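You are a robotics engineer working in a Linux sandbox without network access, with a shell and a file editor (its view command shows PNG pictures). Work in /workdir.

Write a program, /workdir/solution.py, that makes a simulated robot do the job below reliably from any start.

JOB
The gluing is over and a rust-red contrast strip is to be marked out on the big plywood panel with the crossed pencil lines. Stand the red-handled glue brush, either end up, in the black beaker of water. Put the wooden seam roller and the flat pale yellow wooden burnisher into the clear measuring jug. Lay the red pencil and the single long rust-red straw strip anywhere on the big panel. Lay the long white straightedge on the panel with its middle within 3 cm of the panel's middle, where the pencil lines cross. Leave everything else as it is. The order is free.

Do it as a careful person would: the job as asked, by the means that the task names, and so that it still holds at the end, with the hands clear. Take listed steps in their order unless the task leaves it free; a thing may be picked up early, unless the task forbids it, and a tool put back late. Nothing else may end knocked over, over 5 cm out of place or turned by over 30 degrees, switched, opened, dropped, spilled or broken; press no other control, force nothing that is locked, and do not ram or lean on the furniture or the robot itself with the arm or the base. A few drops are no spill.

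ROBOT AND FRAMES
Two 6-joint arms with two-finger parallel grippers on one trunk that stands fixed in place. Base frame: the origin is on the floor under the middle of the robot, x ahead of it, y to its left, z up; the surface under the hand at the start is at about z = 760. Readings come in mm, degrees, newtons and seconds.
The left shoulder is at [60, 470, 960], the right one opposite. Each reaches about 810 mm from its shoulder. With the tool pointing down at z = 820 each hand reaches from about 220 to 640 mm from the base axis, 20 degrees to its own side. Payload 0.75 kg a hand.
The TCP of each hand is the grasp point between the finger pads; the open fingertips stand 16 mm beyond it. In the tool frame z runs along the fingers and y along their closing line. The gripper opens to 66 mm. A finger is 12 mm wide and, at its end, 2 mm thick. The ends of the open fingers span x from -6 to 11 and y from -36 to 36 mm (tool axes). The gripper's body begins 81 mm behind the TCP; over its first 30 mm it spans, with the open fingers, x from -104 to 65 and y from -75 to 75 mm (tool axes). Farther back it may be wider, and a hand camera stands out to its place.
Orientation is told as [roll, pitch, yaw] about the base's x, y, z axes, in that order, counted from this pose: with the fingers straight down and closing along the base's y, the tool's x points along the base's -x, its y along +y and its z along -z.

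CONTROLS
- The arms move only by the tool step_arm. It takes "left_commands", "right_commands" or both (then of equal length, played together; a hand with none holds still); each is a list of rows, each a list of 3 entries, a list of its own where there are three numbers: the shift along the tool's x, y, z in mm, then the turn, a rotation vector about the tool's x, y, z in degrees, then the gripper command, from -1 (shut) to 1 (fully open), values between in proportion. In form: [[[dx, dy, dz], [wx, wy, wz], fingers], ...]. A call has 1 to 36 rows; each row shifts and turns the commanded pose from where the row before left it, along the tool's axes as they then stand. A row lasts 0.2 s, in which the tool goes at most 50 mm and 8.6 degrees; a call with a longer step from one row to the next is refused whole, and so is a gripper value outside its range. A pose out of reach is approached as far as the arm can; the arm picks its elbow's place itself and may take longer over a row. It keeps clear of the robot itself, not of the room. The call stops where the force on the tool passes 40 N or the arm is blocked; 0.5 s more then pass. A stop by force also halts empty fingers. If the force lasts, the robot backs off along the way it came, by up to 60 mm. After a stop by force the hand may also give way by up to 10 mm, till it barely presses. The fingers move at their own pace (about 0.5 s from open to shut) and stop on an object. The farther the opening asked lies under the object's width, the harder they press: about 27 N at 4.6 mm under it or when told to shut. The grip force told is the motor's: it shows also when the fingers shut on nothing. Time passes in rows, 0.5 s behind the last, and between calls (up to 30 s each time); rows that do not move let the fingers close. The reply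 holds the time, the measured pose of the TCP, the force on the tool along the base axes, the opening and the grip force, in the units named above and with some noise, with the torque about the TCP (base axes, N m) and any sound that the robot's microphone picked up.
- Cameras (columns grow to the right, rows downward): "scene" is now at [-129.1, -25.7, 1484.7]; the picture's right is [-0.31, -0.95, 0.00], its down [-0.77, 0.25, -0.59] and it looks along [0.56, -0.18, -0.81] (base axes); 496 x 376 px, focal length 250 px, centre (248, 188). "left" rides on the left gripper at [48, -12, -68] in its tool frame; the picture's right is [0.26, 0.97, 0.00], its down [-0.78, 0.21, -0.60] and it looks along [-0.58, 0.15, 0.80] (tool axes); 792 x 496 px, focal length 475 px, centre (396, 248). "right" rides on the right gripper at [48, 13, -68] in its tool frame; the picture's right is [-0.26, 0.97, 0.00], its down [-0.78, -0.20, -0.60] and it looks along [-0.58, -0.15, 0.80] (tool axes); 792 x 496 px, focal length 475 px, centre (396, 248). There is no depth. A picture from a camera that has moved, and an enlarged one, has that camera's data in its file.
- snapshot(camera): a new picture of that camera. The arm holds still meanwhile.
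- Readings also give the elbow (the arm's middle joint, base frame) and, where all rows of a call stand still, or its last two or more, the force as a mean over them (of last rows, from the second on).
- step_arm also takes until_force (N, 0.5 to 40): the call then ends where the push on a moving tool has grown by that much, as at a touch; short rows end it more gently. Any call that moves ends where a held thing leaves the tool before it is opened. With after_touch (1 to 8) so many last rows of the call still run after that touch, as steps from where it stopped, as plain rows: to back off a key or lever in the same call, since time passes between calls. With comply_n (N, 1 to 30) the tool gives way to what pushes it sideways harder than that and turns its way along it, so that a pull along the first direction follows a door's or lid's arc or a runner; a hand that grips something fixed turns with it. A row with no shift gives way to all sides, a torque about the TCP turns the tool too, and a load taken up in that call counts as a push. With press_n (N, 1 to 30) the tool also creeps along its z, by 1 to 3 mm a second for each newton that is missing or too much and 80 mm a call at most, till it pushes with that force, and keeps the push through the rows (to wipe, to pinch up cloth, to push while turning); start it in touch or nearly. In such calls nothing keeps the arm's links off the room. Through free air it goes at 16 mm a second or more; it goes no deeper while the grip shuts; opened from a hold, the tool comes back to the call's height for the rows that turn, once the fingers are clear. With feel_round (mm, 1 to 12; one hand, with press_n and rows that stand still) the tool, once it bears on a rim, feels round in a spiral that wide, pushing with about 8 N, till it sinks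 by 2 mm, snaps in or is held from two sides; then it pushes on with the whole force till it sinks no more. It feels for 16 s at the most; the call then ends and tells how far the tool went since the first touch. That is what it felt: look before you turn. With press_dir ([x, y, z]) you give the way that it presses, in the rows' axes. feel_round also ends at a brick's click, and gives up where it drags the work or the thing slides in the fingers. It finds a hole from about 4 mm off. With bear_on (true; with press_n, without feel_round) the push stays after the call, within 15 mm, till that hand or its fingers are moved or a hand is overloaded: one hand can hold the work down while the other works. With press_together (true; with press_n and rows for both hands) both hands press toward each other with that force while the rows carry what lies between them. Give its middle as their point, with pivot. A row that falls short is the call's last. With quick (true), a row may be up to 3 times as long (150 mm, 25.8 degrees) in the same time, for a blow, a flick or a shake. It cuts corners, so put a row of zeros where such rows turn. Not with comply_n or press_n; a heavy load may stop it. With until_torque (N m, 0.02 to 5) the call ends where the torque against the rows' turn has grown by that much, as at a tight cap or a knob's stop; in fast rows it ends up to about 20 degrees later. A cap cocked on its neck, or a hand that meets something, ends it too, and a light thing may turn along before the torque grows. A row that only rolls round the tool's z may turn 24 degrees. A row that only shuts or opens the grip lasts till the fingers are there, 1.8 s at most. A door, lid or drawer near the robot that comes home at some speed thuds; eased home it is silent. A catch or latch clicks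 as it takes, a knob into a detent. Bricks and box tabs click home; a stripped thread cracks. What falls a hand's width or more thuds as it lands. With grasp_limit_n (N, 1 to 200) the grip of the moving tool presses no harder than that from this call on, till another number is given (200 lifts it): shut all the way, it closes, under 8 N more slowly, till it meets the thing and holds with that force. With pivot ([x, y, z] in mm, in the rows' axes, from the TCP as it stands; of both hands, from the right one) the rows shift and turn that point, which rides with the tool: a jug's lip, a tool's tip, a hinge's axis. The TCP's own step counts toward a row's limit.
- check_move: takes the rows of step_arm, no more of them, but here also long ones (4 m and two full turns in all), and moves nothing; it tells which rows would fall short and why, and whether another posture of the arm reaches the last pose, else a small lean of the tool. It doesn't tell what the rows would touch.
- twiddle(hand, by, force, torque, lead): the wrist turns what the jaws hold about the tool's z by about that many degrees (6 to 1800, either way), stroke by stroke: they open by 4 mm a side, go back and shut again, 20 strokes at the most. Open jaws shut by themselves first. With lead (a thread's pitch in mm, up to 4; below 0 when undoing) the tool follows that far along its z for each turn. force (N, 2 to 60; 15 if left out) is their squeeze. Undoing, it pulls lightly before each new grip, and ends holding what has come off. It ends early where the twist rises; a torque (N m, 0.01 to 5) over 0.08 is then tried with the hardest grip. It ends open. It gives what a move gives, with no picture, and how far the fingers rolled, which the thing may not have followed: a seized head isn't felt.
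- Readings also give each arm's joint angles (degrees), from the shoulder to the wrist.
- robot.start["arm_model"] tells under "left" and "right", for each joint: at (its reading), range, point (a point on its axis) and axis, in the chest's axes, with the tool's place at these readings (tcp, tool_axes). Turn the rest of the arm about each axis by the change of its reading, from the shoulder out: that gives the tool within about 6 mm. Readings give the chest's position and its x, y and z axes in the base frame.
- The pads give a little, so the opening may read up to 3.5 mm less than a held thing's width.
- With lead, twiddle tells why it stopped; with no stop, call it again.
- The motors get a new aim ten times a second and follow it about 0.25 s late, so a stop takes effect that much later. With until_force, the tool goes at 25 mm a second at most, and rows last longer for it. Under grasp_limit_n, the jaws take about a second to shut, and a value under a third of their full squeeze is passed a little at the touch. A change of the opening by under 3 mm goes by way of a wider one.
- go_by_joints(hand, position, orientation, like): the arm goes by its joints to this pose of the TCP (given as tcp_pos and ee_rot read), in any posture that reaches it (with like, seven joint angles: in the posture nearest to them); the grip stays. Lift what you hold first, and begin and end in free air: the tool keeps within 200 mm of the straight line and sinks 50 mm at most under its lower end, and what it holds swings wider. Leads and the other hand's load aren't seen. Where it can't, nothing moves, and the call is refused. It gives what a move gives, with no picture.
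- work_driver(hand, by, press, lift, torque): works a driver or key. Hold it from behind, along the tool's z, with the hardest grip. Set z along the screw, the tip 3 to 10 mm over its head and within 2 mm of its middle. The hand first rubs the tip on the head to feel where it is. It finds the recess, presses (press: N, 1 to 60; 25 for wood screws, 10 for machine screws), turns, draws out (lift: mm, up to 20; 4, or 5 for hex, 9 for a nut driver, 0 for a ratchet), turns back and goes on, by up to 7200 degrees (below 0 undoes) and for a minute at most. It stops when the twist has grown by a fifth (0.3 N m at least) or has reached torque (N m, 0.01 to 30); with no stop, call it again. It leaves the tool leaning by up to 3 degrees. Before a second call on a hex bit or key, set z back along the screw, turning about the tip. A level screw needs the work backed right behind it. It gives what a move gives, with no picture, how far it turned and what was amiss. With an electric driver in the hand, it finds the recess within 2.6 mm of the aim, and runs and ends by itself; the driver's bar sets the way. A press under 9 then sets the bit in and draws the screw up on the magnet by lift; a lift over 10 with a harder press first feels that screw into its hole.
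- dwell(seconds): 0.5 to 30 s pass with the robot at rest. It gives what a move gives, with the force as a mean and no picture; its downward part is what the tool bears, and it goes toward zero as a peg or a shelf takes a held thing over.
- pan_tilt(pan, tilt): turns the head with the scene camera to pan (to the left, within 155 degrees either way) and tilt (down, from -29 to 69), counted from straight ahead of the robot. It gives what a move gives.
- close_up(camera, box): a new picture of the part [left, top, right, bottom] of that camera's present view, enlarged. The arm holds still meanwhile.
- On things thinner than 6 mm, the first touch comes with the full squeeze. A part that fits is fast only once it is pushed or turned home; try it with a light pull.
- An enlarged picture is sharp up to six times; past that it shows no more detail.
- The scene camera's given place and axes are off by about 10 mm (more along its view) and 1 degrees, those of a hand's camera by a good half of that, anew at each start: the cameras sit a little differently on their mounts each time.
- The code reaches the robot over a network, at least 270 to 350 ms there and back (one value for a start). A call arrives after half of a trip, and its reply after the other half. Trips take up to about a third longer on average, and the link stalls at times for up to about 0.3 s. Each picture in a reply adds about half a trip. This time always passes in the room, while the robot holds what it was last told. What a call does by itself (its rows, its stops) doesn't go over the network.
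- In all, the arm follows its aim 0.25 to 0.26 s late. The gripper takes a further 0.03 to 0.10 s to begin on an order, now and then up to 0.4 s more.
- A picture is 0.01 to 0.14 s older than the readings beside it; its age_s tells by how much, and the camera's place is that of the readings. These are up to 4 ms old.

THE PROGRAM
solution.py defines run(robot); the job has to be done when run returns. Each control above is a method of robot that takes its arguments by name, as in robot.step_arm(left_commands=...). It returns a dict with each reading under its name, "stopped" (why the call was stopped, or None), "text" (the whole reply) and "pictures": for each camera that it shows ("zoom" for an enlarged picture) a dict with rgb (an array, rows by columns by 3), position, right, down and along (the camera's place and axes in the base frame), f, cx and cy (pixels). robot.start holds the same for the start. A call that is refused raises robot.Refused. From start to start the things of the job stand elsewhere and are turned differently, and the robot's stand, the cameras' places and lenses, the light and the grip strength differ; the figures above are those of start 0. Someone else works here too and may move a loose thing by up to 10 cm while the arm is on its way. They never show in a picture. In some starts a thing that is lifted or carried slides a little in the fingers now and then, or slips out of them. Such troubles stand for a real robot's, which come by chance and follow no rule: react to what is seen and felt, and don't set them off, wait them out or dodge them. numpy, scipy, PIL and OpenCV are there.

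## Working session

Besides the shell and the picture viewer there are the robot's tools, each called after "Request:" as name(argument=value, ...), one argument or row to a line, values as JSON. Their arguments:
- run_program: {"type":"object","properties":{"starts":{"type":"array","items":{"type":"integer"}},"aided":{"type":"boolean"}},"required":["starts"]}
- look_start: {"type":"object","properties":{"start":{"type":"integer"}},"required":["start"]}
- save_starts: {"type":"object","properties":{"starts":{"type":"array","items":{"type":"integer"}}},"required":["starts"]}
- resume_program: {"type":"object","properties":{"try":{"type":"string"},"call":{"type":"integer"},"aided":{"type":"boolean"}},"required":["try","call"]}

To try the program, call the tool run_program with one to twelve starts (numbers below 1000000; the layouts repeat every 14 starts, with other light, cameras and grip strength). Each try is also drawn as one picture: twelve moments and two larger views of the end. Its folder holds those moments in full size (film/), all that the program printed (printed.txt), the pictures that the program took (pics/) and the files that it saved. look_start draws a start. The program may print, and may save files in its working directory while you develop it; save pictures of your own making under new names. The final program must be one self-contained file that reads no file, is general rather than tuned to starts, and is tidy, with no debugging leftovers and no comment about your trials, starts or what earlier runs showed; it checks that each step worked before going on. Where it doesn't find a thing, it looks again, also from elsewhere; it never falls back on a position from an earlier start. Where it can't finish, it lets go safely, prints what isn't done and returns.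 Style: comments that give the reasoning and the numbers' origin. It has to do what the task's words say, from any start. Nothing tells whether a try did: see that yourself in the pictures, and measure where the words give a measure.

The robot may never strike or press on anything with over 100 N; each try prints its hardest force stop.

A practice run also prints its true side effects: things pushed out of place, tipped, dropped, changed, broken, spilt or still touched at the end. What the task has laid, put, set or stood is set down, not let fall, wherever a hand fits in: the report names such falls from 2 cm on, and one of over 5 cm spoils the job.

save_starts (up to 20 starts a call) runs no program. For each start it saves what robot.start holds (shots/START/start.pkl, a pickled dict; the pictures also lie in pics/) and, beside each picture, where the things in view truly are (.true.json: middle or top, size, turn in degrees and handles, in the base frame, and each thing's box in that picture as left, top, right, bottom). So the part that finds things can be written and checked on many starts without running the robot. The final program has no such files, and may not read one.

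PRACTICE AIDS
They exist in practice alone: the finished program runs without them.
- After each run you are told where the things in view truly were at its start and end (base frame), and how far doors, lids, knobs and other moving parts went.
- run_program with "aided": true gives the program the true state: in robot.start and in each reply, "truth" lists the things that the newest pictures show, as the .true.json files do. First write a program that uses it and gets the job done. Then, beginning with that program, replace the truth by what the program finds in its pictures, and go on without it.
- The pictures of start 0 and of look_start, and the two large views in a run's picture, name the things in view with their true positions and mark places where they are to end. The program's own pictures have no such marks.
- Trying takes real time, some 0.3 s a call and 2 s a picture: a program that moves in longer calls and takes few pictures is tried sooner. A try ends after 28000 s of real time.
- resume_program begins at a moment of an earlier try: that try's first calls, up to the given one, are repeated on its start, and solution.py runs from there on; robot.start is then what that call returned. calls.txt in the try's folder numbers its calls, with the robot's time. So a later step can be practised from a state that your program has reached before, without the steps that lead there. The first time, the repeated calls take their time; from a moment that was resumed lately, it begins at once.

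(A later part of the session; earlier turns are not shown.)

```bash
cd /workdir; cat src/c_map.py src/e_space.py
```

```text
# ---------------------------------------------------------------- the map and the arm's errors

class Scene:
    """The head camera, with its pose corrected on the panel."""

    def __init__(self, robot):
        self.robot = robot
        self.rise, self.tilt = 0.0, np.eye(3)
        # The head stays like this throughout, so that one correction holds for all pictures.
        robot.pan_tilt(pan=-12, tilt=48)
        self.whole = robot.snapshot(camera='scene')['pictures']['scene']

    def view(self, picture):
        told = View(picture)
        return View(picture, told.place + self.rise * UP, self.tilt @ told.axes)

    def look(self, point, half_width=200):
        whole = self.view(self.whole)
        h, w = whole.rgb.shape[:2]
        half = whole.f * half_width / ((point - whole.place) @ whole.axes[:, 2]) * np.array([1, h / w])
        middle = np.clip(whole.pixel(point), half, np.array([w, h]) - half - 1)
        box = [int(round(v)) for v in np.r_[middle - half, middle + half]]
        return self.view(self.robot.close_up(camera='scene', box=box)['pictures']['zoom'])

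    def survey(self):
        """Six overlapping close-ups of the bench, about 1 mm to the pixel."""
        return [self.look(np.array([x, y, TABLE]))
                for x, ys in ((400, (-550, -240, 70)), (690, (-590, -270, 50))) for y in ys]

    def level(self, views):
        """Finds the panel. Its known size and right angles tell this camera's height and tilt."""
        grid = Grid(BENCH_LOW, BENCH_HIGH, 4)
        rgb, seen = grid.drape(views, PANEL)
        r, g, b = rgb.transpose(2, 0, 1)
        vote = -1.0 * (seen & (rgb.mean(2) < 110))
        vote[(r > 150) & (b > 0.62 * r) & (b < 0.93 * r) & (g - b < 0.62 * (r - b))] = 1
        best = (-np.inf,)
        for angle in range(0, 180, 2):
            shape = np.zeros((131, 131), np.float32)
            for rim, value in ((12, -0.7), (0, 1)):
                size = tuple((np.array(PANEL_HALF) + rim) * 2 / grid.step)
                corners = np.rint(16 * cv2.boxPoints(((65, 65), size, angle))).astype(np.int32)
                cv2.fillConvexPoly(shape, corners, value, shift=4)
            score = cv2.filter2D(vote.astype(np.float32), -1, shape, borderType=cv2.BORDER_CONSTANT)
            best = max(best, (score.max(), cv2.minMaxLoc(score)[3], angle))
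        x = np.r_[grid.place(best[1]), best[2], 0, 0, 0]       # middle, angle, rise, two tilts
        origin = View(self.whole).place
        for reach in (30, 18, 10, 8):
            rays, sides = panel_edges([self.view(v.picture) for v in views], x[:2], x[2], reach)
            if np.bincount(sides, minlength=4).min() < (3 if reach < 15 else 0) or len(sides) < 40:
                raise Setback('the panel is not to be seen')
            rays = rays @ self.tilt
            spread = np.array([20, 2, 2] if reach < 15 else [3, 0.2, 0.2])

            def misfit(x):
                edge = along_ray(origin + x[3] * UP, rays @ turn([x[4], x[5], 0]).T, PANEL)[:, :2]
                out = ((edge - x[:2]) * unit(x[2] + 90 * sides)).sum(1) - np.take(PANEL_HALF, sides % 2)
                return np.r_[out, x[3:] / spread]

            x = least_squares(misfit, x, loss='soft_l1', f_scale=0.5).x
            self.rise, self.tilt = x[3], turn([x[4], x[5], 0])
        return Panel(x[:2], x[2])


class Panel:
    def __init__(self, middle, angle):
        self.middle, self.angle = middle, angle

    def inset(self, points):
        """How far points lie inside the panel's edge; below 0 outside."""
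        own = (np.asarray(points)[..., :2] - self.middle) @ np.array([unit(self.angle), unit(self.angle + 90)]).T
        return (np.array(PANEL_HALF) - np.abs(own)).min(-1)

    def floor(self, points):
        return np.where(self.inset(points) > 0, PANEL, TABLE)


def panel_edges(views, middle, angle, reach):
    """Rays through the panel's top edge, where bare wood gives way to the dark bench, and their sides."""
    rays, sides = [], []
    across = np.arange(-reach, reach, 0.25)
    for side in range(4):
        out, along = unit(angle + 90 * side), unit(angle + 90 * side + 90)
        stations = np.arange(12 - PANEL_HALF[1 - side % 2], PANEL_HALF[1 - side % 2] - 11, 6)
        points = at_height(middle + out * (PANEL_HALF[side % 2] + across[:, None])
                           + along * stations[:, None, None], PANEL)
        for view in views:
            pixels = view.pixel(points)
            colours = sample(view.rgb.astype(np.float32), pixels)
            for i in np.nonzero((view.margin(pixels) > 2).all(1))[0]:
                level = colours[i].mean(1)
                wood = np.median(level[:12])
                r, _, b = colours[i, :12].mean(0)
                if wood < 120 or level[:12].std() > 6 or level[-8:].mean() > 0.45 * wood or not 0.6 < b / r < 0.93:
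                    continue
                # The first fall in brightness is the top edge; the plywood's side may follow it.
                near = np.abs(np.arange(len(level)) - np.argmax(level < 0.86 * wood)) <= 6
                weight = np.clip(-np.gradient(level), 0, None) ** 2 * near
                rays.append(weight @ points[i] / weight.sum() - view.place)
                sides.append(side)
    return np.array(rays), np.array(sides, int)


def bench_grain(grid, views):
    """The dark bench top's mottling at unit contrast, and where it is to be seen."""
    rgb, seen = grid.drape(views, TABLE, [blur(v.rgb, 1.1) for v in views])
    bare = seen & ~grow((np.ptp(rgb, axis=2) > 22) | (rgb.mean(2) > 115), 5 / grid.step)
    # Seen at less than 30 degrees the mottling is too smeared to match.
    bare &= length(grid.xy - views[0].place[:2]) < 1.8 * (views[0].place[2] - TABLE)

    def mean(image, mm):
        return blur(image * bare, mm / grid.step) / (blur(bare, mm / grid.step) + 1e-4)

    level = np.log(rgb.mean(2) + 4)
    detail = mean(level, 1.5) - mean(level, 12)
    return (detail / np.sqrt(mean(detail ** 2, 18) + 1e-5) * bare).astype(np.float32), bare


class Calibration:
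    """Fits the arm's error model so that the hand camera sees the bench as the map has it."""

    # TCP, then the arguments of pointing(). These poses bend every joint both ways and show
    # the bench from all sides; the fingertips stay over 220 mm above it.
    POSES = [((330, -520, 1050), 0, 0, 0), ((520, -350, 1010), -80, 25, 60), ((470, -200, 1020), -25, 25, -10),
             ((410, -130, 1030), 25, 0, 0), ((340, -30, 1040), 55, 10, 100), ((450, -40, 1010), 140, 25, 60),
             ((300, -230, 1060), 95, 0, 0), ((520, -430, 1010), 150, 10, 0), ((400, -580, 1010), 75, 20, -60),
             ((300, -330, 1010), -15, 20, 130), ((330, -420, 1000), -60, 0, 0)]

    def __init__(self, arm, views):
        self.arm = arm
        self.grid = Grid(np.array(BENCH_LOW) - 100, np.array(BENCH_HIGH) + 100, 2)
        self.grain, self.bare = bench_grain(self.grid, views)
        self.shots, self.pairs = [], []

    def match(self, shot, half, reach):
        """Pixels of a shot, and the places on the map where their patches of bench lie."""
        view = self.arm.view(shot)
        grain, bare = bench_grain(self.grid, [view])
        seen, found = [], []
        edge = half + reach
        for y in range(edge, self.grid.shape[0] - edge, 12):
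            for x in range(edge, self.grid.shape[1] - edge, 12):
                patch = np.s_[y - half:y + half + 1, x - half:x + half + 1]
                if not bare[y, x] or bare[patch].mean() < 0.6 or self.bare[patch].mean() < 0.4:
                    continue
                score = cv2.matchTemplate(self.grain[y - edge:y + edge + 1, x - edge:x + edge + 1],
                                          grain[patch], cv2.TM_CCORR_NORMED)
                _, peak, _, (i, j) = cv2.minMaxLoc(score)
                if peak < 0.35 or not (0 < i < 2 * reach and 0 < j < 2 * reach):
                    continue
                fine = [(a - c) / (2 * (a - 2 * b + c) - 1e-9) for a, b, c in (score[j, i - 1:i + 2], score[j - 1:j + 2, i])]
                middle = np.argwhere(bare[patch]).mean(0)[::-1] + [x - half, y - half]
                seen.append(middle)
                found.append(middle + [i - reach, j - reach] + fine)
        if len(seen) < 10:
            return None
        seen, found = self.grid.place(seen), self.grid.place(found)
        # True matches all agree on one mapping of the plane.
        agree = cv2.findHomography(seen, found, cv2.RANSAC, 3.0 if reach > 10 else 1.5)[1]
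        if agree is None or agree.sum() < 10:
            return None
        agree = agree[:, 0] > 0
        return shot[1], view.ray(view.pixel(at_height(seen[agree], TABLE))) @ view.axes, found[agree]

    def misses(self, errors, pair):
        q, rays, found = pair
        place, axes = self.arm.camera_pose(q, errors)
        return along_ray(place, rays @ axes.T, TABLE)[:, :2] - found

    def fit(self, scale):
        """Returns how many shots the model explains to 1.5 mm."""
        def misfit(errors):
            # The patches of one shot overlap and share its errors, so a shot counts as about 20 of them.
            each = [self.misses(errors, pair).ravel() * min(1, np.sqrt(20 / len(pair[2]))) for pair in self.pairs]
            return np.concatenate(each + [0.5 * errors / Arm.SPREAD])

        self.arm.errors = least_squares(misfit, self.arm.errors, loss='cauchy', f_scale=scale).x
        return sum(np.median(length(self.misses(self.arm.errors, pair))) < 1.5 for pair in self.pairs)

    def solve(self):
        # The first search covers the 6 degrees that the hand may be off; later ones only refine.
        for half, reach, scale in ((22, 26, 5.0), (20, 12, 2.0), (16, 4, 0.7)):
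            self.pairs = [pair for pair in (self.match(shot, half, reach) for shot in self.shots) if pair]
            good = self.fit(scale) if self.pairs else 0
        return good

    def run(self):
        for shift in ((0, 0, 0), (-30, 25, 30)):       # a second round, from elsewhere, if need be
            for p, *orientation in self.POSES:
                self.arm.swing(self.arm.joints(np.add(p, shift), pointing(*orientation)))
                self.shots.append(self.arm.shoot())
            if self.solve() >= 6:
                return
        raise Setback('the hand camera could not be matched to the bench')


# ---------------------------------------------------------------- what is in the way

def foreground(view, panel):
    """Pixels that show neither the bare dark bench nor bare plywood."""
    r, g, b = blur(view.rgb, 0.8).transpose(2, 0, 1)
    top = np.maximum(r, b)
    inset = panel.inset(along_ray(view.place, view.ray(np.stack(np.indices(r.shape)[::-1], -1)), PANEL))
    bench = (inset < 8) & ((top < 45) | (top < 125) & (np.abs(r - b) < 0.25 * top + 8))
    plywood = (inset > -12) & (r - b > 0.05 * r) & (g - b < 0.135 * (r + 60)) & (r - g < 0.3 * r + 10)
    return ~(bench | plywood)


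def find_clutter(views, hand_views, panel, things, vessels):
    """Points on everything else that stands or lies on the bench.

    Such things fill all the space that the pictures leave them: a place is free once any
    camera sees bare bench or plywood through it.
    """
    masks = []
    for view in views:
        mask = foreground(view, panel).astype(np.uint8)
        for thing in things:
            for piece in np.array_split(thing.hull().reshape(4, -1, 3), 4, axis=1):
                outline = cv2.convexHull(np.rint(view.pixel(piece.reshape(-1, 3))).astype(np.int32))
                cv2.fillConvexPoly(mask, outline, 0)
                cv2.polylines(mask, [outline], True, 0, 11)
        masks.append(mask)
    judges = list(zip(views, masks)) + [(view, foreground(view, panel).astype(np.uint8)) for view in hand_views]
    grid = Grid((BENCH_EDGE + 30, BENCH_LOW[1]), BENCH_HIGH, 3)
    floor = panel.floor(grid.xy)
    taken = grid.drape(views, floor, masks)[0][..., 0] > 0.5
    for vessel in vessels:
        taken &= length(grid.xy - vessel.xy) > vessel.radii[1] + 8
    taken = ndimage.binary_opening(taken, np.ones((2, 1))) | ndimage.binary_opening(taken, np.ones((1, 2)))
    solid = [taken]
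    generous = [(view, grow(mask, 1)) for view, mask in judges]
    for height in np.arange(7, 260, 6):
        taken = taken.copy()
        points = at_height(grid.xy[taken], floor[taken] + height)
        stays = np.ones(len(points), bool)
        for view, mask in generous:
            pixels = view.pixel(points)
            seen = view.margin(pixels) > 2
            stays[seen] &= mask[tuple(np.rint(pixels[seen]).astype(int).T[::-1])]
        taken[taken] = stays
        solid.append(taken)
    solid = np.array(solid)
    solid[0] &= grow(solid[1], 1) | (panel.inset(grid.xy) > 3)      # on the bench, mere glare has no height
    posts = []
    blobs, count = ndimage.label(grow(solid[7], 5))
    for blob in range(1, count + 1):
        cells = (blobs == blob) & solid[7]
        post = fit_post(grid.xy[cells].mean(0), judges) if cells.sum() > 60 else None
        if post is not None:
            xy, radius, top = post
            # What the hull has behind it, as the scene camera sees it, was only its shadow.
            away = unit(bearing(xy - views[0].place[:2]))
            behind = np.clip((grid.xy - xy) @ away, 0, top - TABLE + 10)
            solid &= length(grid.xy - xy - behind[..., None] * away) > radius + 15
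            rings = [(z, radius) for z in np.arange(top, TABLE, -9)] + [(top, radius * k) for k in (0.2, 0.5, 0.8)]
            posts += [at_height(xy + r * unit(np.arange(0, 360, 9)), z) for z, r in rings]
    level, row, column = np.nonzero(solid & ~ndimage.binary_erosion(solid))
    return np.concatenate(posts + [thin_out(at_height(grid.xy[row, column], floor[row, column] + 1 + 6 * level), 7)])


def fit_post(xy, judges):
    """Middle, radius and top of an upright round thing such as a stack of tape, if one fits the masks."""
    # Its contour: the far half of its top, its two sides, and the near half of its foot.
    angles = np.r_[np.linspace(-80, 80, 12), [-95] * 5, [95] * 5, np.linspace(110, 250, 8)]
    heights = np.r_[[1] * 12, np.tile(np.linspace(0.1, 0.9, 5), 2), [0] * 8]
    judges = [(view, blur(mask, 2)) for view, mask in judges if length(view.place[:2] - xy) > 110]

    def match(x):
        total, weight = 0.0, 20.0
        for view, mask in judges:
            out = unit(bearing(x[:, :2] - view.place[:2])[:, None] + angles)
            inner, outer = (view.pixel(at_height(x[:, None, :2] + (x[:, 2, None, None] + step) * out,
                                                 TABLE + heights * x[:, 3:])) for step in (-4, 4))
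            seen = np.minimum(view.margin(inner), view.margin(outer)) > 2
            total += ((sample(mask, inner) - sample(mask, outer)) * seen).sum(1)
            weight += seen.sum(1)
        return total / weight

    x = search(match, np.r_[xy - 45, 25, 40], np.r_[xy + 25, 65, 180], count=1000, restarts=2)
    taller = np.array([np.r_[x[:3], height] for height in range(40, 200, 2)])
    x = climb(match, taller[np.argmax(match(taller))], [2, 2, 1, 3], 5, 100)
    return (x[:2], x[2], TABLE + x[3]) if match(x[None])[0] > 0.4 else None


# The hand as boxes (lowest and highest corner, tool axes), measured in the pictures and within
# the given bounds: the fingers' rail, the hand camera, the second camera's housing, the wrist.
HAND_BOXES = np.array([[(-32, -75, -115), (32, 75, -81)], [(25, 0, -110), (70, 30, -66)],
                       [(-104, -25, -160), (-30, 25, -97)], [(-33, -33, -235), (33, 33, -115)]], float)
HAND_CORNERS = np.array([low + (high - low) * (i, j, k / 2) for low, high in HAND_BOXES for i, j, k in np.ndindex(2, 2, 3)])
# The robot keeps its hand from its own stand's front edge (x, z) and from the arm's foot; found with check_move.
STAND_EDGE, FOOT_RADIUS = (152.0, 876.0), 122.0
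FAR = 40.0                     # more room than this makes no difference


def fingertips(opening):
    """Corners of the fingers' ends, which are 12 wide and stand 2.5 off the tool's axis."""
    return np.stack([xyz(x, side * (opening / 2 + 1.5), TIP) for x in (-3.5, 8.5) for side in (-1, 1)], -2)


class Space:
    """Tells how much room, in mm, batches of poses leave to a cloud of obstacle points."""

    def __init__(self, arm, panel, points):
        self.arm, self.panel, self.points = arm, panel, points

    def around(self, place, radius):
        """The same space, with only what is near; this makes searches quick."""
        return Space(self.arm, self.panel, self.points[length(self.points[:, :2] - place[:2]) < radius])

    def seen_from(self, p, R):
        return back(R).astype(np.float32) @ (self.points.T - p[..., None]).astype(np.float32)

    def hand_room(self, p, R, inner, outer):
        """For the hand with its fingers anywhere between two openings; the tips may touch the floor."""
        x, y, z = np.moveaxis(self.seen_from(p, R), -2, 0)
        inner, outer = np.float32(inner)[..., None] / 2, np.float32(outer)[..., None] / 2
        flare = np.clip((TIP - z) / 71, 0, 1)      # to 44 wide and 33 thick, 71 above the tip
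        room = np.maximum.reduce([np.abs(x - 2.5 * (1 - flare)) - 6.5 - 15.5 * flare, inner - np.abs(y),
                                  np.abs(y) - outer - 3 - 30 * flare, z - TIP, -81 - z])
        for low, high in HAND_BOXES.tolist():
            room = np.minimum(room, np.maximum.reduce([np.abs(v - (a + b) / 2) - (b - a) / 2
                                                       for v, a, b in zip((x, y, z), low, high)]))
        corners = spread_out(p, R, HAND_CORNERS)
        return np.minimum(room.min(-1, initial=FAR), (corners[..., 2] - self.panel.floor(corners)).min(-1) - 4)

    def arm_room(self, q):
        """For the joints (a degree counting as 3 mm), from the robot's body, and for the forearm, 38 in radius."""
        corners = spread_out(*forward(q)[:2], HAND_CORNERS)
        body = np.minimum((corners[..., ::2] - STAND_EDGE).max(-1), length(corners[..., :2] - SHOULDER[:2]) - FOOT_RADIUS)
        room = np.minimum(3 * leeway(q) + 6, body.min(-1) - self.arm.caution)
        elbow, wrist = forward(q + self.arm.errors[:6])[2:]
        tall = self.points[self.points[:, 2] > TABLE + 70][::3] - self.arm.errors[12:15]
        for share in (0, 0.15, 0.3, 0.5):
            place = wrist + share * (elbow - wrist)
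            room = np.minimum(room, length(tall - place[..., None, :]).min(-1, initial=99) - 42)
        return np.minimum(room, FAR)

    def thing_room(self, thing):
        s, across, up = np.moveaxis(self.seen_from(thing.middle, thing.axes), -2, 0)
        kind = thing.kind
        return np.maximum.reduce([np.abs(s) - kind.half, np.abs(across) - kind.half_width(s),
                                  np.abs(up) - kind.thickness / 2]).min(-1, initial=FAR)

    def route(self, goal, grasp=None):
        """Joint stations from where the arm is to `goal`, as direct as leaves room."""
        arm = self.arm
        start = arm.q

        def room_at(q):
            p, R = arm.true_pose(q)
            room = np.minimum(self.hand_room(p, R, 0, arm.opening), self.arm_room(q) + 10)
            lows = spread_out(p, R, fingertips(arm.opening))
            if grasp:
                load = grasp.load(p - grasp.kind.droop * UP, R)
                room, lows = np.minimum(room, self.thing_room(load)), np.concatenate([lows, load.hull()], -2)
            return np.minimum(room, lows[..., 2].min(-1) - PANEL)

        def raised(q, rise, draw):
            p, R = arm.true_pose(q)
            return arm.joints(p + rise * UP + draw * at_height(unit(bearing(SHOULDER - p)), 0), R)

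        choices = [[]]
        for rise in (50, 100, 160, 230):
            for draw in (0, rise / 2):
                first, middle, last = (raised(q, rise, draw) for q in (start, (start + goal) / 2, goal))
                choices += [[middle], [first], [last], [first, last], [first, middle, last]]
        needed = min(25, room_at(np.array([start, goal])).min() - 3)
        best = (-np.inf, None)
        for vias in choices:
            stations = [start] + vias + [goal]
            path = np.array([q for a, b in zip(stations, stations[1:]) for q in arm.swing_path(a, b, 15)])
            room = room_at(path).min()
            if room >= needed:
                return stations[1:]
            best = max(best, (room, stations[1:]), key=lambda pair: pair[0])
        if best[0] < 5:
            raise Setback('there is no free way for the arm')
        return best[1]
```

```bash
cd /workdir; cat src/f_plan.py
```

```text
# ---------------------------------------------------------------- plans

SLACK = 6.0                    # between each open finger and the thing, on the way down
LET_GO = 4.0                   # and when letting go
HOVER = 45.0                   # height above a grasp or a laying place from which the hand comes straight down
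ENOUGH, LEAST = 10.0, 3.0      # room that plans strive for, and the least they accept (the hand is true to 2 mm)


class Grasp:
    """The tool's place and axes in the frame of the thing that it holds."""

    def __init__(self, kind, place, axes, width):
        self.kind, self.place, self.axes, self.width = kind, place, axes, width
        self.opening = np.minimum(width + 2 * SLACK, FULL_OPENING)

    def tool(self, thing):
        return thing.middle + turned(thing.axes, self.place), thing.axes @ self.axes

    def load(self, p, R):
        axes = R @ back(self.axes)
        return Thing(self.kind, p - turned(axes, self.place), axes)

    def tips_above_floor(self, thing, panel, opening):
        tips = spread_out(*self.tool(thing), np.concatenate([fingertips(self.width), fingertips(opening)], -2))
        return (tips[..., 2] - np.where(panel.inset(tips) > -4, PANEL, TABLE)).min(-1)

    def room(self, space, thing, opening, rise=HOVER):
        """For hand and arm at this grasp of the thing, and on the way straight up from it."""
        p, R = self.tool(thing)
        rooms = [space.hand_room(p + z * UP, R, self.width, opening) for z in (0, 20)]
        rooms += [space.arm_room(space.arm.joints(p + z * UP, R)) for z in (0, rise)]
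        return np.minimum.reduce(rooms)


def find_grasp(grasp, p, R, views):
    """The grasp as the views show it now: between the flat pads a thing can slide and swing."""
    before = grasp.load(p, R)
    likeness = Likeness(grasp.kind, views, p)
    pads = p + R @ [2.5, 0, TIP - 4]

    def build(x):
        along, up, aside, swing = x.T
        swung = R @ rot('y', swing) @ R.T
        return Thing(grasp.kind, pads + turned(swung, before.middle - pads + turned(before.axes, xyz(along, aside, up))),
                     swung @ before.axes)

    def score(x):
        # A change has to earn its place: one of the sizes here costs 2 % of a perfect match.
        return likeness(build(x)) - 0.02 * np.sqrt(1 + ((x / [8, 4, 2, 6]) ** 2).sum(-1))

    tops = np.array([climb(score, np.zeros(4), [4, 2, 1, 3]), search(score, [-40, -8, -2, -80], [40, 8, 2, 80])])
    best = tops[np.argmax(score(tops))]
    now = build(best)
    note('held', best, likeness(build(np.array([best, 0 * best]))))
    return Grasp(grasp.kind, (p - now.middle) @ now.axes, now.axes.T @ R, grasp.width)


def grasping(space, thing, s, lean, flip, roll=0.0, anywhere=False):
    """The fingers across a thing at `s`, their tips leaning toward its far end; and the room for that."""
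    kind = thing.kind
    width = 2 * np.maximum(kind.half_width(s - 6), kind.half_width(s + 6))
    axes = rot('x', roll) @ pointing(180 * (np.asarray(flip) > 0), lean, 0)
    # The tips go down past its underside as far as the floor lets them, but stay 1.5 mm above
    # that, so as to leave any straw there alone. Only for the straw itself they go right down.
    depth = min(kind.thickness / 2 + 3, 10)
    lower_corner = 6 * np.abs(np.sin(np.radians(lean)))
    higher_finger = width / 2 * np.abs(np.sin(np.radians(roll)))
    grasp = Grasp(kind, xyz(s, 0, lower_corner - higher_finger - depth) - axes @ [2.5, 0, TIP], axes, width)
    rise = np.maximum(1.5 * (kind is not STRAW) - grasp.tips_above_floor(thing, space.panel, grasp.opening), 0)
    grasp.place = grasp.place + rise[..., None] * UP
    bite = depth - rise + kind.thickness / 2       # how far the tips reach below its top
    # The fingers widen by 12 degrees a side; where they lean over a wider part they would close on that.
    flank = s - np.sign(lean) * (8 + depth * np.tan(np.radians(np.abs(lean) + 12)))
    room = np.minimum(ENOUGH + 3 * (bite - min(0.75 * kind.thickness, 18) + 2.5),
                      ENOUGH + 4 - 2 * (kind.half_width(flank) - width / 2))
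    return grasp, room if anywhere else np.minimum(room, grasp.room(space, thing, grasp.opening))


def merit(*rooms):
    """The tightest spot decides; the others count a little, so that the search can make headway."""
    rooms = np.minimum(np.broadcast_arrays(*rooms), ENOUGH + 4)
    return np.minimum(rooms.min(0), ENOUGH) + 0.2 * rooms.mean(0)


class Plan:
    """How to grasp a thing, where it is to go, and the least room left at either end."""

    def __init__(self, thing, grasp, goal, rooms, vessel=None):
        self.thing, self.grasp, self.goal, self.vessel = thing, grasp, goal, vessel
        self.room = np.minimum.reduce(np.broadcast_arrays(*rooms))


def plan_laying(space, thing, taken, held=None, then=None):
    """To a place on the panel clear of the points `taken`, or for the straightedge to its middle.

    `held` is a grasp already made; `then` is one that has to be possible afterwards.
    """
    kind, panel = thing.kind, space.panel
    here, there = space.around(thing.middle, 270), space.around(panel.middle, 330)
    ground = Space(space.arm, panel, np.concatenate([there.points[there.points[:, 2] < PANEL + 70], taken]))
    reach, most_roll = (6, 14) if kind is STRAIGHTEDGE else (170, 0)

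    def build(x):
        s, lean, flip, roll, dx, dy, yaw = x.T
        grasp, picking = (held, FAR) if held else grasping(here, thing, s, lean, flip, roll)
        goal = Thing(kind, at_height(panel.middle + x[..., 4:6], PANEL + kind.thickness / 2), rot('z', thing.yaw + yaw))
        opening = grasp.width + 2 * LET_GO
        drop = np.maximum(-grasp.tips_above_floor(goal, panel, opening), 0)
        # A laid thing is given more room than the hand, as it may shift when it is let go.
        inset, free = panel.inset(goal.hull()).min(-1), ground.thing_room(goal)
        goal.middle = goal.middle + drop[..., None] * UP
        rooms = [picking, grasp.room(there, goal, opening), 0.7 * free, FAR if kind is STRAIGHTEDGE else 0.7 * inset]
        if then:
            rooms.append(then.room(there, goal, then.opening))
        # Near the middle and upright is the firmest grasp; a short carry is the safest.
        cost = 0.05 * np.abs(s) + (0.12 if kind is STRAW else 0.03) * np.abs(lean) + 0.1 * np.abs(roll) + 0.1 * drop
        cost += 0.004 * np.abs(yaw) + 0.003 * length(goal.middle - thing.middle) + 0.02 * (FAR - free)
        if kind is STRAIGHTEDGE:       # turned, it would sweep over the bench and cut the room for the straw
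            cost += 0.1 * np.hypot(dx, dy) + 0.1 * np.abs(yaw)
        return Plan(thing, grasp, goal, rooms), merit(*rooms) - cost

    x = search(lambda x: build(x)[1], [kind.hold[0], -40, -1, -most_roll, -reach, -reach, -180],
               [kind.hold[1], 40, 1, most_roll, reach, reach, 180], count=6000)
    plan = build(x)[0]
    plan.x = x
    return plan


def plan_standing(space, thing, vessel, held=None, anywhere=False):
    """Into a vessel: down to its floor and leaning close to its wall, so that it has no way to fall.

    With `anywhere`, the grasp need not be possible where the thing lies now.
    """
    kind, panel = thing.kind, space.panel
    here, there = space.around(thing.middle, 270), space.around(vessel.xy, 190)
    there = Space(space.arm, panel, there.points[there.points[:, 2] > vessel.floor + 15])
    contents = Space(space.arm, panel, vessel.content_points())

    def build(x):
        s, lean, flip, down, tilt, toward, spin, foot, aside, gap = x.T
        down = np.where(down > 0, 1, -1)
        grasp, picking = (held, FAR) if held else grasping(here, thing, s, lean * down, flip, anywhere=anywhere)
        goal = standing(kind, vessel, down, tilt, toward, spin, foot, aside, gap)
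        hull = goal.hull()
        wall = np.where(hull[..., 2] < vessel.rim + 3,
                        vessel.radius(hull[..., 2]) - length(hull[..., :2] - vessel.xy), FAR)
        beside = [contents.thing_room(Thing(kind, goal.middle + z * UP, goal.axes)) for z in (0, 25, 55, 90)]
        rooms = [picking, wall.min(-1) + 2, np.minimum.reduce(beside),
                 grasp.room(there, goal, grasp.width + 2 * LET_GO, vessel.rim - vessel.floor + 20)]
        topple = np.where(hull[..., 2] > vessel.rim - 50, wall, FAR).min(-1)
        cost = 0.3 * gap + 0.1 * topple + 0.03 * np.abs(lean)
        if kind is BRUSH:          # bristles down it is steadiest, and the glue on them gets soaked
            cost += 3 * (down < 0)
        if kind is BURNISHER:      # it leans steadily on its flat side only
            cost += 3 * np.abs(np.sin(np.radians(spin)))
        if vessel is JUG and not vessel.contents:      # a steep first thing leaves half the floor free
            cost += 0.12 * np.maximum(5 - foot, 0)
        cost += 1.5 * (grasp.axes[..., 0, 0] * down > 0)      # the hand camera should see the lower end
        return Plan(thing, grasp, goal, rooms, vessel), merit(*rooms) - cost

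    r = vessel.radii[0]
    x = search(lambda x: build(x)[1], [kind.hold[0], -10, -1, -1, 10, -180, -60, -r + 8, 12 - r, 0],
               [kind.hold[1], 40, 1, 1, 30, 180, 60, 0.4 * r, r - 12, 16], count=6000, restarts=6)
    plan = build(x)[0]
    plan.x = x
    return plan


def plan_view(space, target):
    """A tool pose from which the hand camera sees the target past the fingers, as steeply as it can."""
    arm = space.arm

    def build(x):
        heading, lean, toward, sideways = x.T
        R = pointing(heading, lean, toward)
        ray = turned(R @ arm.mount[1], xyz(sideways, -0.3, 1))       # in the picture's upper, free part
        ray /= length(ray)[..., None]
        p = target - 290 * ray - R @ arm.mount[0]
        room = np.minimum(space.hand_room(p, R, 0, FULL_OPENING) - 20, space.arm_room(arm.joints(p, R)))
        return (p, R), np.minimum(room, 15) - 10 * ray[..., 2] - np.abs(sideways)

    return build(search(lambda x: build(x)[1], [-180, 0, -180, -0.4], [180, 45, 180, 0.4], 1500, 2))[0]
```

```bash
cd /workdir; cat src/g_job.py; cat dev/q9.py dev/q10.py dev/rp.py dev/rec.py dev/stub.py
```

```text
# ---------------------------------------------------------------- the job

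VESSEL_FOR = {ROLLER: JUG, BURNISHER: JUG, BRUSH: BEAKER}
# First the panel is cleared; the pencil goes before the straw, on which it may lie.
ORDER = [ROLLER, BURNISHER, BRUSH, STRAIGHTEDGE, PENCIL, STRAW]
GOOD = 6.0                     # a plan with this much room is taken without weighing the others
MOST_PICKS = 7                 # for each thing


class Job:
    def __init__(self, robot):
        self.arm = arm = Arm(robot)
        withdraw_left_hand(robot)
        arm.swing(arm.joints(*PARKED))
        self.scene = Scene(robot)
        views = self.scene.survey()
        self.panel = self.scene.level(views)
        calibration = Calibration(arm, [self.scene.view(view.picture) for view in views])
        calibration.run()
        arm.swing(arm.joints(*PARKED))
        self.hand_views = [arm.view(shot) for shot in calibration.shots]
        self.things, self.clutter = {}, np.zeros((0, 3))       # what lies on the bench, as last seen
        self.held = None           # the grasp on what is in the hand
        self.above = None          # the free pose from which the hand has gone down among things
        self.picks = dict.fromkeys(KINDS, 0)

    # ------------------------------------------------------------ looking

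    def space(self, without=None):
        # The straw is too flat to be in the fingers' way.
        points = [thin_out(thing.hull(), 5) for kind, thing in self.things.items() if kind not in (without, STRAW)]
        points += [part for vessel in (JUG, BEAKER) for part in (vessel.points(), vessel.content_points())]
        return Space(self.arm, self.panel, np.concatenate(points + [self.clutter]))

    def look(self):
        """Finds everything afresh; for what the head camera misses, the hand goes looking."""
        if JUG.xy is not None:
            self.travel(*PARKED)
        views = self.scene.survey()
        loose = [kind for kind in ORDER if kind not in JUG.contents and kind not in BEAKER.contents]
        self.things = find_things(views, self.panel, loose)
        note('things', [[k, t.score] for k, t in self.things.items()])
        for vessel in (JUG, BEAKER):
            self.locate(vessel, views)
        self.clutter = find_clutter(views, self.hand_views, self.panel, self.things.values(), (JUG, BEAKER))
        missing = [kind for kind in loose if kind not in self.things and self.picks[kind] < MOST_PICKS]
        for kind in missing:
            if not (kind in VESSEL_FOR and self.look_into(VESSEL_FOR[kind], kind)):
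                self.look_for(kind, views)
        if missing:
            self.clutter = find_clutter(views, self.hand_views, self.panel, self.things.values(), (JUG, BEAKER))

    def locate(self, vessel, views):
        xy, score = vessel.find([views])
        note('vessel', vessel, xy, score)
        before, vessel.xy = vessel.xy, xy
        for thing in vessel.contents.values():
            thing.middle[:2] += xy - before
        if vessel is JUG and (before is None or length(xy - before) > 10):
            vessel.spout = vessel.find_spout(views + self.hand_views)

    def look_from(self, p, R):
        self.arm.grip(FULL_OPENING)
        self.travel(p, R)
        return self.arm.view(self.arm.shoot())

    def look_for(self, kind, views):
        for p, *orientation in Calibration.POSES:
            view = self.look_from(np.array(p, float), pointing(*orientation))
            found = find_things([view], self.panel, [kind] + [other for pair in LOOK_ALIKES if kind in pair
                                                              for other in pair - {kind}])
            note('look for', kind, kind in found)
            if kind in found:
                self.things[kind] = refine(found[kind], views + [view], self.panel)
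                return
        self.picks[kind] += 3      # so that the search is not made for ever

    def look_into(self, vessel, kind):
        """Whether the thing stands in the vessel, as seen from above and from the head."""
        middle = at_height(vessel.xy, vessel.rim - 20)
        views = [self.look_from(*plan_view(self.space(), middle))]
        self.travel(*PARKED)
        views.append(self.scene.look(middle, 170))
        thing = find_standing(kind, vessel, views)
        note('standing', kind, thing.score, thing.middle - at_height(vessel.xy, 0))
        if thing.score > 0.2:
            vessel.contents[kind] = thing
        return kind in vessel.contents

    def is_done(self, kind):
        if kind in VESSEL_FOR:
            return kind in VESSEL_FOR[kind].contents
        thing = self.things.get(kind)
        if kind is STRAIGHTEDGE:       # 30 mm are allowed, and its middle is known to about 5
            return thing is not None and length(thing.middle[:2] - self.panel.middle) < 20
        return thing is not None and self.panel.inset(thing.hull()).min() > -5

    # ------------------------------------------------------------ choosing

    def plan_laying(self, thing, **grasps):
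        """Clear of the straw, and of the places that longer things will need."""
        space, taken = self.space(thing.kind), [np.zeros((0, 3))]
        if thing.kind in (PENCIL, STRAW) and not self.is_done(STRAIGHTEDGE) and STRAIGHTEDGE in self.things:
            later = Thing(STRAIGHTEDGE, at_height(self.panel.middle, PANEL), self.things[STRAIGHTEDGE].axes)
            taken.append(later.hull())
        if thing.kind is not STRAW and STRAW in self.things:
            straw = self.things[STRAW]
            if thing.kind is PENCIL and not self.is_done(STRAW):
                straw = plan_laying(space, straw, np.concatenate(taken)).goal
            taken.append(straw.hull())
        return plan_laying(space, thing, np.concatenate(taken), **grasps)

    def plan(self, thing):
        vessel = VESSEL_FOR.get(thing.kind)
        if vessel is None:
            return self.plan_laying(thing)
        space = self.space(thing.kind)
        direct = plan_standing(space, thing, vessel)
        note('direct', thing.kind, direct.room, direct.x)
        if direct.room >= GOOD or self.picks[thing.kind] > MOST_PICKS - 2:
            return direct
        # It may lie badly for the grasp that would suit the vessel; then it is first laid down anew.
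        best = plan_standing(space, thing, vessel, anywhere=True)
        turning = self.plan_laying(thing, then=best.grasp)
        note('ideal', best.room, best.x, 'turning', turning.room)
        turning.room = min(turning.room, best.room - 2)
        return turning if turning.room > direct.room else direct

    def choose(self):
        """The next thing to do, or None."""
        plans = []
        for kind in ORDER:
            if kind in self.things and not self.is_done(kind) and self.picks[kind] < MOST_PICKS:
                plans.append(self.plan(self.things[kind]))
                note('plan', kind, plans[-1].room, plans[-1].x)
                if plans[-1].room >= GOOD:
                    break
        return max((plan for plan in plans if plan.room >= LEAST), key=lambda plan: plan.room, default=None)

    # ------------------------------------------------------------ moving things

    def travel(self, p, R):
        self.rise()
        space = self.space(self.held and self.held.kind)
        self.arm.swing(*space.route(self.arm.joints(p, R), self.held))

    def hover(self, p, R, height):
        """To that height above a pose. The last of the way is downward, which takes up the joints' play."""
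        self.travel(p + (height + 12) * UP, R)
        self.above = (p + (height + 6) * UP, R)
        note('hover', self.arm.slide(p + height * UP, R))

    def descend(self, p, R, *heights):
        for height in heights:
            miss = self.arm.slide(p + height * UP, R)
            note('miss', height, miss)
            if miss[2] > 9:        # more than friction explains
                raise Setback('something is in the way')

    def rise(self):
        """Back up from among the things, the way the hand came."""
        above, self.above = self.above, None
        if above:
            self.arm.slide(*above, free=False)

    def touch_down(self, p, R):
        """Down in steps of 1.5 mm, till the push on the tool has grown by 3 N."""
        arm = self.arm
        before, z = arm.push, arm.pose[0][2]
        for step in range(1, 10):
            arm.follow([arm.joints(at_height(p[:2], z - 1.5 * step), R)], rest=2)
            note('touch', arm.pose[0][2] - p[2], arm.push - before)
            if arm.push > before + 3 and arm.pose[0][2] < p[2] + 4:
                return

    def pick(self, plan):
        arm, grasp, thing, kind = self.arm, plan.grasp, plan.thing, plan.thing.kind
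        p, R = grasp.tool(thing)
        arm.grip(grasp.opening)
        self.hover(p, R, HOVER - 10)
        # It may have been moved since the last look; and from here the hand sees it more exactly.
        seen = refine(thing, [arm.view(arm.shoot())], self.panel, share=0.1)
        along, across, _ = (grasp.tool(seen)[0] - p) @ thing.axes
        note('seen', kind, seen.score, along, across, wrap(seen.yaw - thing.yaw))
        if seen.score < 0.3 or abs(across) > 7 or abs(along) > 15 or abs(wrap(seen.yaw - thing.yaw)) > 8:
            raise Setback('the %s is no longer where it was' % kind.name)
        p = p + across * thing.axes[:, 1]
        self.picks[kind] += 1
        self.descend(p, R, 14, 6)
        if kind is STRAW:
            self.touch_down(p, R)
        else:
            note('miss', 0, arm.slide(p, R, free=False))
        # The straw folds into a ridge between the tips; a hard pinch would kink it.
        arm.grip(0, grasp_limit_n=5 if kind is STRAW else 200)
        note('grip', arm.opening, grasp.width)
        if not self.fits(kind, grasp.width):
            arm.grip(grasp.opening)
            raise Setback('the fingers did not close on the %s' % kind.name)
        self.held = grasp
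        self.above = (p + (HOVER + kind.droop) * UP, R)
        self.rise()
        self.check_grip()

    def fits(self, kind, width):
        """Whether the opening tells of such a thing; the pads give by up to 3.5 mm, and things taper."""
        if kind is STRAW:          # folded it is about 1.5 thick
            return 0.6 < self.arm.opening < width + 2
        return 0.5 * width - 1 < self.arm.opening < width + 5

    def check_grip(self):
        """Raises if the thing is gone. Else notes how it is held now, and tells if that has changed."""
        arm, before = self.arm, self.held
        if arm.opening < 0.6:
            self.held = None
            raise Setback('the %s slipped out' % before.kind.name)
        if before.kind not in VESSEL_FOR:
            return False
        p, R = arm.pose
        now = find_grasp(before, p, R, [arm.view(arm.shoot())])
        slid = length(now.load(p, R).hull() - before.load(p, R).hull()).max()
        note('slid', slid, arm.opening)
        if slid > 6:
            self.held = now
        return slid > 6

    def let_go(self):
        self.arm.grip(self.held.width + 2 * LET_GO)
        self.held = None

    def lay(self, plan):
        arm, kind = self.arm, plan.thing.kind
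        p, R = plan.grasp.tool(plan.goal)
        self.hover(p, R, HOVER + kind.droop - 10)
        self.check_grip()
        self.descend(p, R, 20, 8)
        note('miss', 0, arm.slide(p - UP, R, free=False))
        self.let_go()
        self.things[kind] = plan.goal
        self.rise()

    def stand(self, plan):
        arm, kind, vessel = self.arm, plan.thing.kind, plan.vessel
        p, R = plan.grasp.tool(plan.goal)
        top = vessel.content_points()[:, 2].max(initial=vessel.rim)
        rise = top + 15 - plan.goal.hull()[:, 2].min()
        self.hover(p, R, rise)
        xy, score = vessel.find([[self.scene.look(at_height(vessel.xy, TABLE + 40), 170)]], vessel.xy - 50, vessel.xy + 50)
        note('vessel', vessel, xy - vessel.xy, score)
        for height in (rise - 40, 0.4 * rise, 12):
            if self.check_grip():
                raise Setback('the %s slid in the fingers' % kind.name)
            self.descend(p, R, height)
        note('miss', 0, arm.slide(p, R, free=False))
        self.let_go()
        del self.things[kind]
        # First back along the fingers, so that they do not lift it again.
        self.above = (p - 35 * R[:, 2] + 60 * UP, R)
        arm.slide(p - 35 * R[:, 2], R, mm=8, free=False)
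        if not self.look_into(vessel, kind):
            raise Setback('the %s is not to be seen in the %s' % (kind.name, vessel.name))

    def put(self, plan):
        """Takes the thing in the hand to its goal; after a slide or a setback by a new plan."""
        thing, vessel = plan.thing, plan.vessel
        for attempt in range(4):
            try:
                if self.held is not plan.grasp or attempt:
                    if vessel and attempt < 3:
                        plan = plan_standing(self.space(thing.kind), thing, vessel, self.held)
                    if not vessel or attempt == 3 or plan.room < LEAST:
                        plan = self.plan_laying(thing, held=self.held)
                    note('replan', plan.room, plan.x)
                return self.stand(plan) if plan.vessel else self.lay(plan)
            except Setback as setback:
                if not self.held:
                    raise
                note('SETBACK', setback)
                self.arm.dwell()
                self.check_grip()


def note(*a):
    pass


def run(robot):
    job = Job(robot)
    for _ in range(30):
        try:
            job.look()
            plan = job.choose()
            if plan is None:
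                break
            job.pick(plan)
            job.put(plan)
        except Setback as setback:
            note('SETBACK', setback)
            job.held = job.held if job.arm.opening > 0.6 else None
    print('not done:', [kind.name for kind in ORDER if not job.is_done(kind)])
from rp import *
import time
S.note=lambda *a: print(*[rec.fmt(v) for v in a])
job,r=base('../runs/010_start49')
views=[zoom(job,r,i) for i in range(34,40)]
F=S.find_things(views,job.panel)
for V in (S.JUG,S.BEAKER): V.xy=V.find([views])[0]
sp=S.Space(job.arm,job.panel,np.zeros((0,3))); job.arm.caution=0
ims=[]
for k,a,calls in ((S.BURNISHER,(-61,17*1,-1),(50,54,60)),(S.BRUSH,(-61,0.,-1),(86,91,97))):
    g=S.grasping(sp,F[k],*map(np.float64,a))[0]
    for i in calls:
        v=shot(job,r,i); p,R=job.arm.true_pose(v.q); t=time.time(); g2=S.find_grasp(g,p,R,[v]); print(time.time()-t,S.length(g2.load(p,R).hull()-g.load(p,R).hull()).max())
        ims.append(draw(v,g.load(p,R).hull(),g2.load(p,R).hull()))
for k,V,a,b in ((S.BURNISHER,S.JUG,66,68),(S.BRUSH,S.BEAKER,103,105),(S.ROLLER,S.JUG,66,68)):
    vs=[shot(job,r,a),zoom(job,r,b)]; t=time.time(); T=S.find_standing(k,V,vs); print(k.name,T.score,T.middle-S.at_height(V.xy,0),time.time()-t)
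    ims.append(draw(vs[1],T.hull()))
for i,V in ((55,S.JUG),(61,S.JUG),(92,S.BEAKER)):
    xy,sc=V.find([[zoom(job,r,i)]],V.xy-50,V.xy+50); print(i,xy-V.xy,sc)
cv2.imwrite('../view/a.png',cv2.resize(mont(ims,3),None,fx=.7,fy=.7,interpolation=cv2.INTER_AREA))
from rp import *
job,r=base('../runs/010_start49'); ims=[]
for v in [shot(job,r,i) for i in (50,54,91,66)]+[zoom(job,r,68),zoom(job,r,105)]:
    R,G,B=S.blur(v.rgb,0.8).transpose(2,0,1)
    wood=S.ramp((G-B)/(R+25),0.14,0.22)*S.ramp((G-B)/np.maximum(R-B,1),0.33,0.43)
    red=S.ramp((R-G)/(R+12),0.4,0.55)
    o=np.dstack([np.zeros_like(R),wood,red])*255
    if v.clear is not None: o[...,0]=(1-v.clear)*150
    ims.append(cv2.resize(o.astype(np.uint8),(600,380)))
cv2.imwrite('../view/a.png',mont(ims,3))
"""replay a run with the current source up to the end of the record (or call n); returns job"""
import sys,os; sys.path.insert(0,'/workdir/dev')
import rec,numpy as np,cv2,pickle
from mont import mont
from vis import show
S=rec.lib(); np.set_printoptions(precision=1,suppress=True,linewidth=170)
def base(d):
    """job after calibration, cached"""
    f=d+'/job.pkl'; r=rec.Replay(d)
    if os.path.exists(f):
        job,n=pickle.load(open(f,'rb')); r.n=n
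    else:
        job=S.Job(r); job.arm.robot=job.scene.robot=None; pickle.dump((job,r.n),open(f,'wb'))
    job.arm.robot=job.scene.robot=r
    return job,r
def shot(job,r,i):
    """hand view of call i"""
    pic=rec.unpack(r.log[i][2])['pictures']['right']; told=S.View(pic); arm=job.arm
    R=told.axes@arm.mount[1].T; q=S.inverse(told.place-R@arm.mount[0],R)
    op=next(r.log[j][2]['right_opening'] for j in range(i,-1,-1) if 'right_opening' in r.log[j][2])
    v=arm.view((pic,q,op)); v.q=q; v.opening=op; return v
def zoom(job,r,i): return job.scene.view(rec.unpack(r.log[i][2])['pictures']['zoom'])
def draw(v,*sets):
    im=np.ascontiguousarray(v.rgb[...,::-1]); cols=[(0,255,0),(255,0,255),(255,255,0),(0,255,255)]
    for k,P in enumerate(sets):
        for u in v.pixel(np.reshape(P,(-1,3))).clip(-999,9999): cv2.circle(im,tuple(np.rint(u).astype(int)),2 if im.shape[1]>600 else 1,cols[k%4],-1)
    return im
def truth(r,i,name): return next((t for t in r.log[i][2].get('truth',[]) if name in t['name']),None)
import pickle,cv2,numpy as np,glob,os
def pack(r):
    r=dict(r)
    if r.get('pictures'): r['pictures']={k:dict(p,rgb=cv2.imencode('.png',p['rgb'])[1]) for k,p in r['pictures'].items()}
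    return r
def unpack(r):
    r=dict(r)
    if r.get('pictures'): r['pictures']={k:dict(p,rgb=cv2.imdecode(p['rgb'],1)) for k,p in r['pictures'].items()}
    return r
class Rec:
    def __init__(s,robot):
        s.r=robot; s.start=robot.start; s.Refused=robot.Refused; s.f=open('rec.pkl','wb'); s.n=0; pickle.dump(('start',{},pack(robot.start)),s.f)
    def __getattr__(s,name):
        def call(**k):
            r=getattr(s.r,name)(**k); s.n+=1; s.last=r; pickle.dump((name,k,pack(r)),s.f); s.f.flush(); return r
        return call
def load(d):
    out=[]; f=open(d+'/rec.pkl','rb')
    while True:
        try: out.append(pickle.load(f))
        except EOFError: return out
class End(BaseException): pass
class Replay:
    class Refused(Exception): pass
    def __init__(s,d): s.log=load(d); s.start=unpack(s.log[0][2]); s.n=0
    def __getattr__(s,name):
        def call(**k):
            s.n+=1
            if s.n>=len(s.log): raise End('end of record')
            if s.log[s.n][0]!=name: raise End(f'diverged at {s.n}: {name} vs {s.log[s.n][0]}')
            s.last=unpack(s.log[s.n][2]); return s.last
        return call
def source(): return ''.join(open(f).read() for f in sorted(glob.glob('/workdir/src/*.py')))
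def lib():
    import types,sys; m=sys.modules['sol']=types.ModuleType('sol'); open('/tmp/sol_%d.py'%os.getpid(),'w').write(source()); exec(compile(source(),'/tmp/sol_%d.py'%os.getpid(),'exec'),m.__dict__); return m
def fmt(a):
    if hasattr(a,'name'): return a.name.split()[-1][:8]
    if isinstance(a,(np.ndarray,list,tuple)): return '['+' '.join(fmt(v) for v in a)+']'
    if isinstance(a,(float,np.floating)): return ('%.2f' if abs(a)<1 else '%.1f' if abs(a)<20 else '%.0f')%a
    return str(a)
def devrun(robot):
    S=lib(); r=Rec(robot); f=open('notes.txt','w')
    def note(*a): f.write('%d '%r.n+' '.join(fmt(v) for v in a)+'\n'); f.flush()
    S.note=note; S.run(r)
class Hybrid:
    """replays the first n calls of a record, then goes live (and records the whole)"""
    def __init__(s,robot,d,n):
        s.old=Replay(d); s.live=robot; s.upto=n; s.start=s.old.start; s.Refused=robot.Refused
    def __getattr__(s,name):
        return getattr(s.old if s.old.n<s.upto else s.live,name)
import sys; sys.path.insert(0,'/workdir/dev')
import rec
def run(robot): rec.devrun(robot)
```

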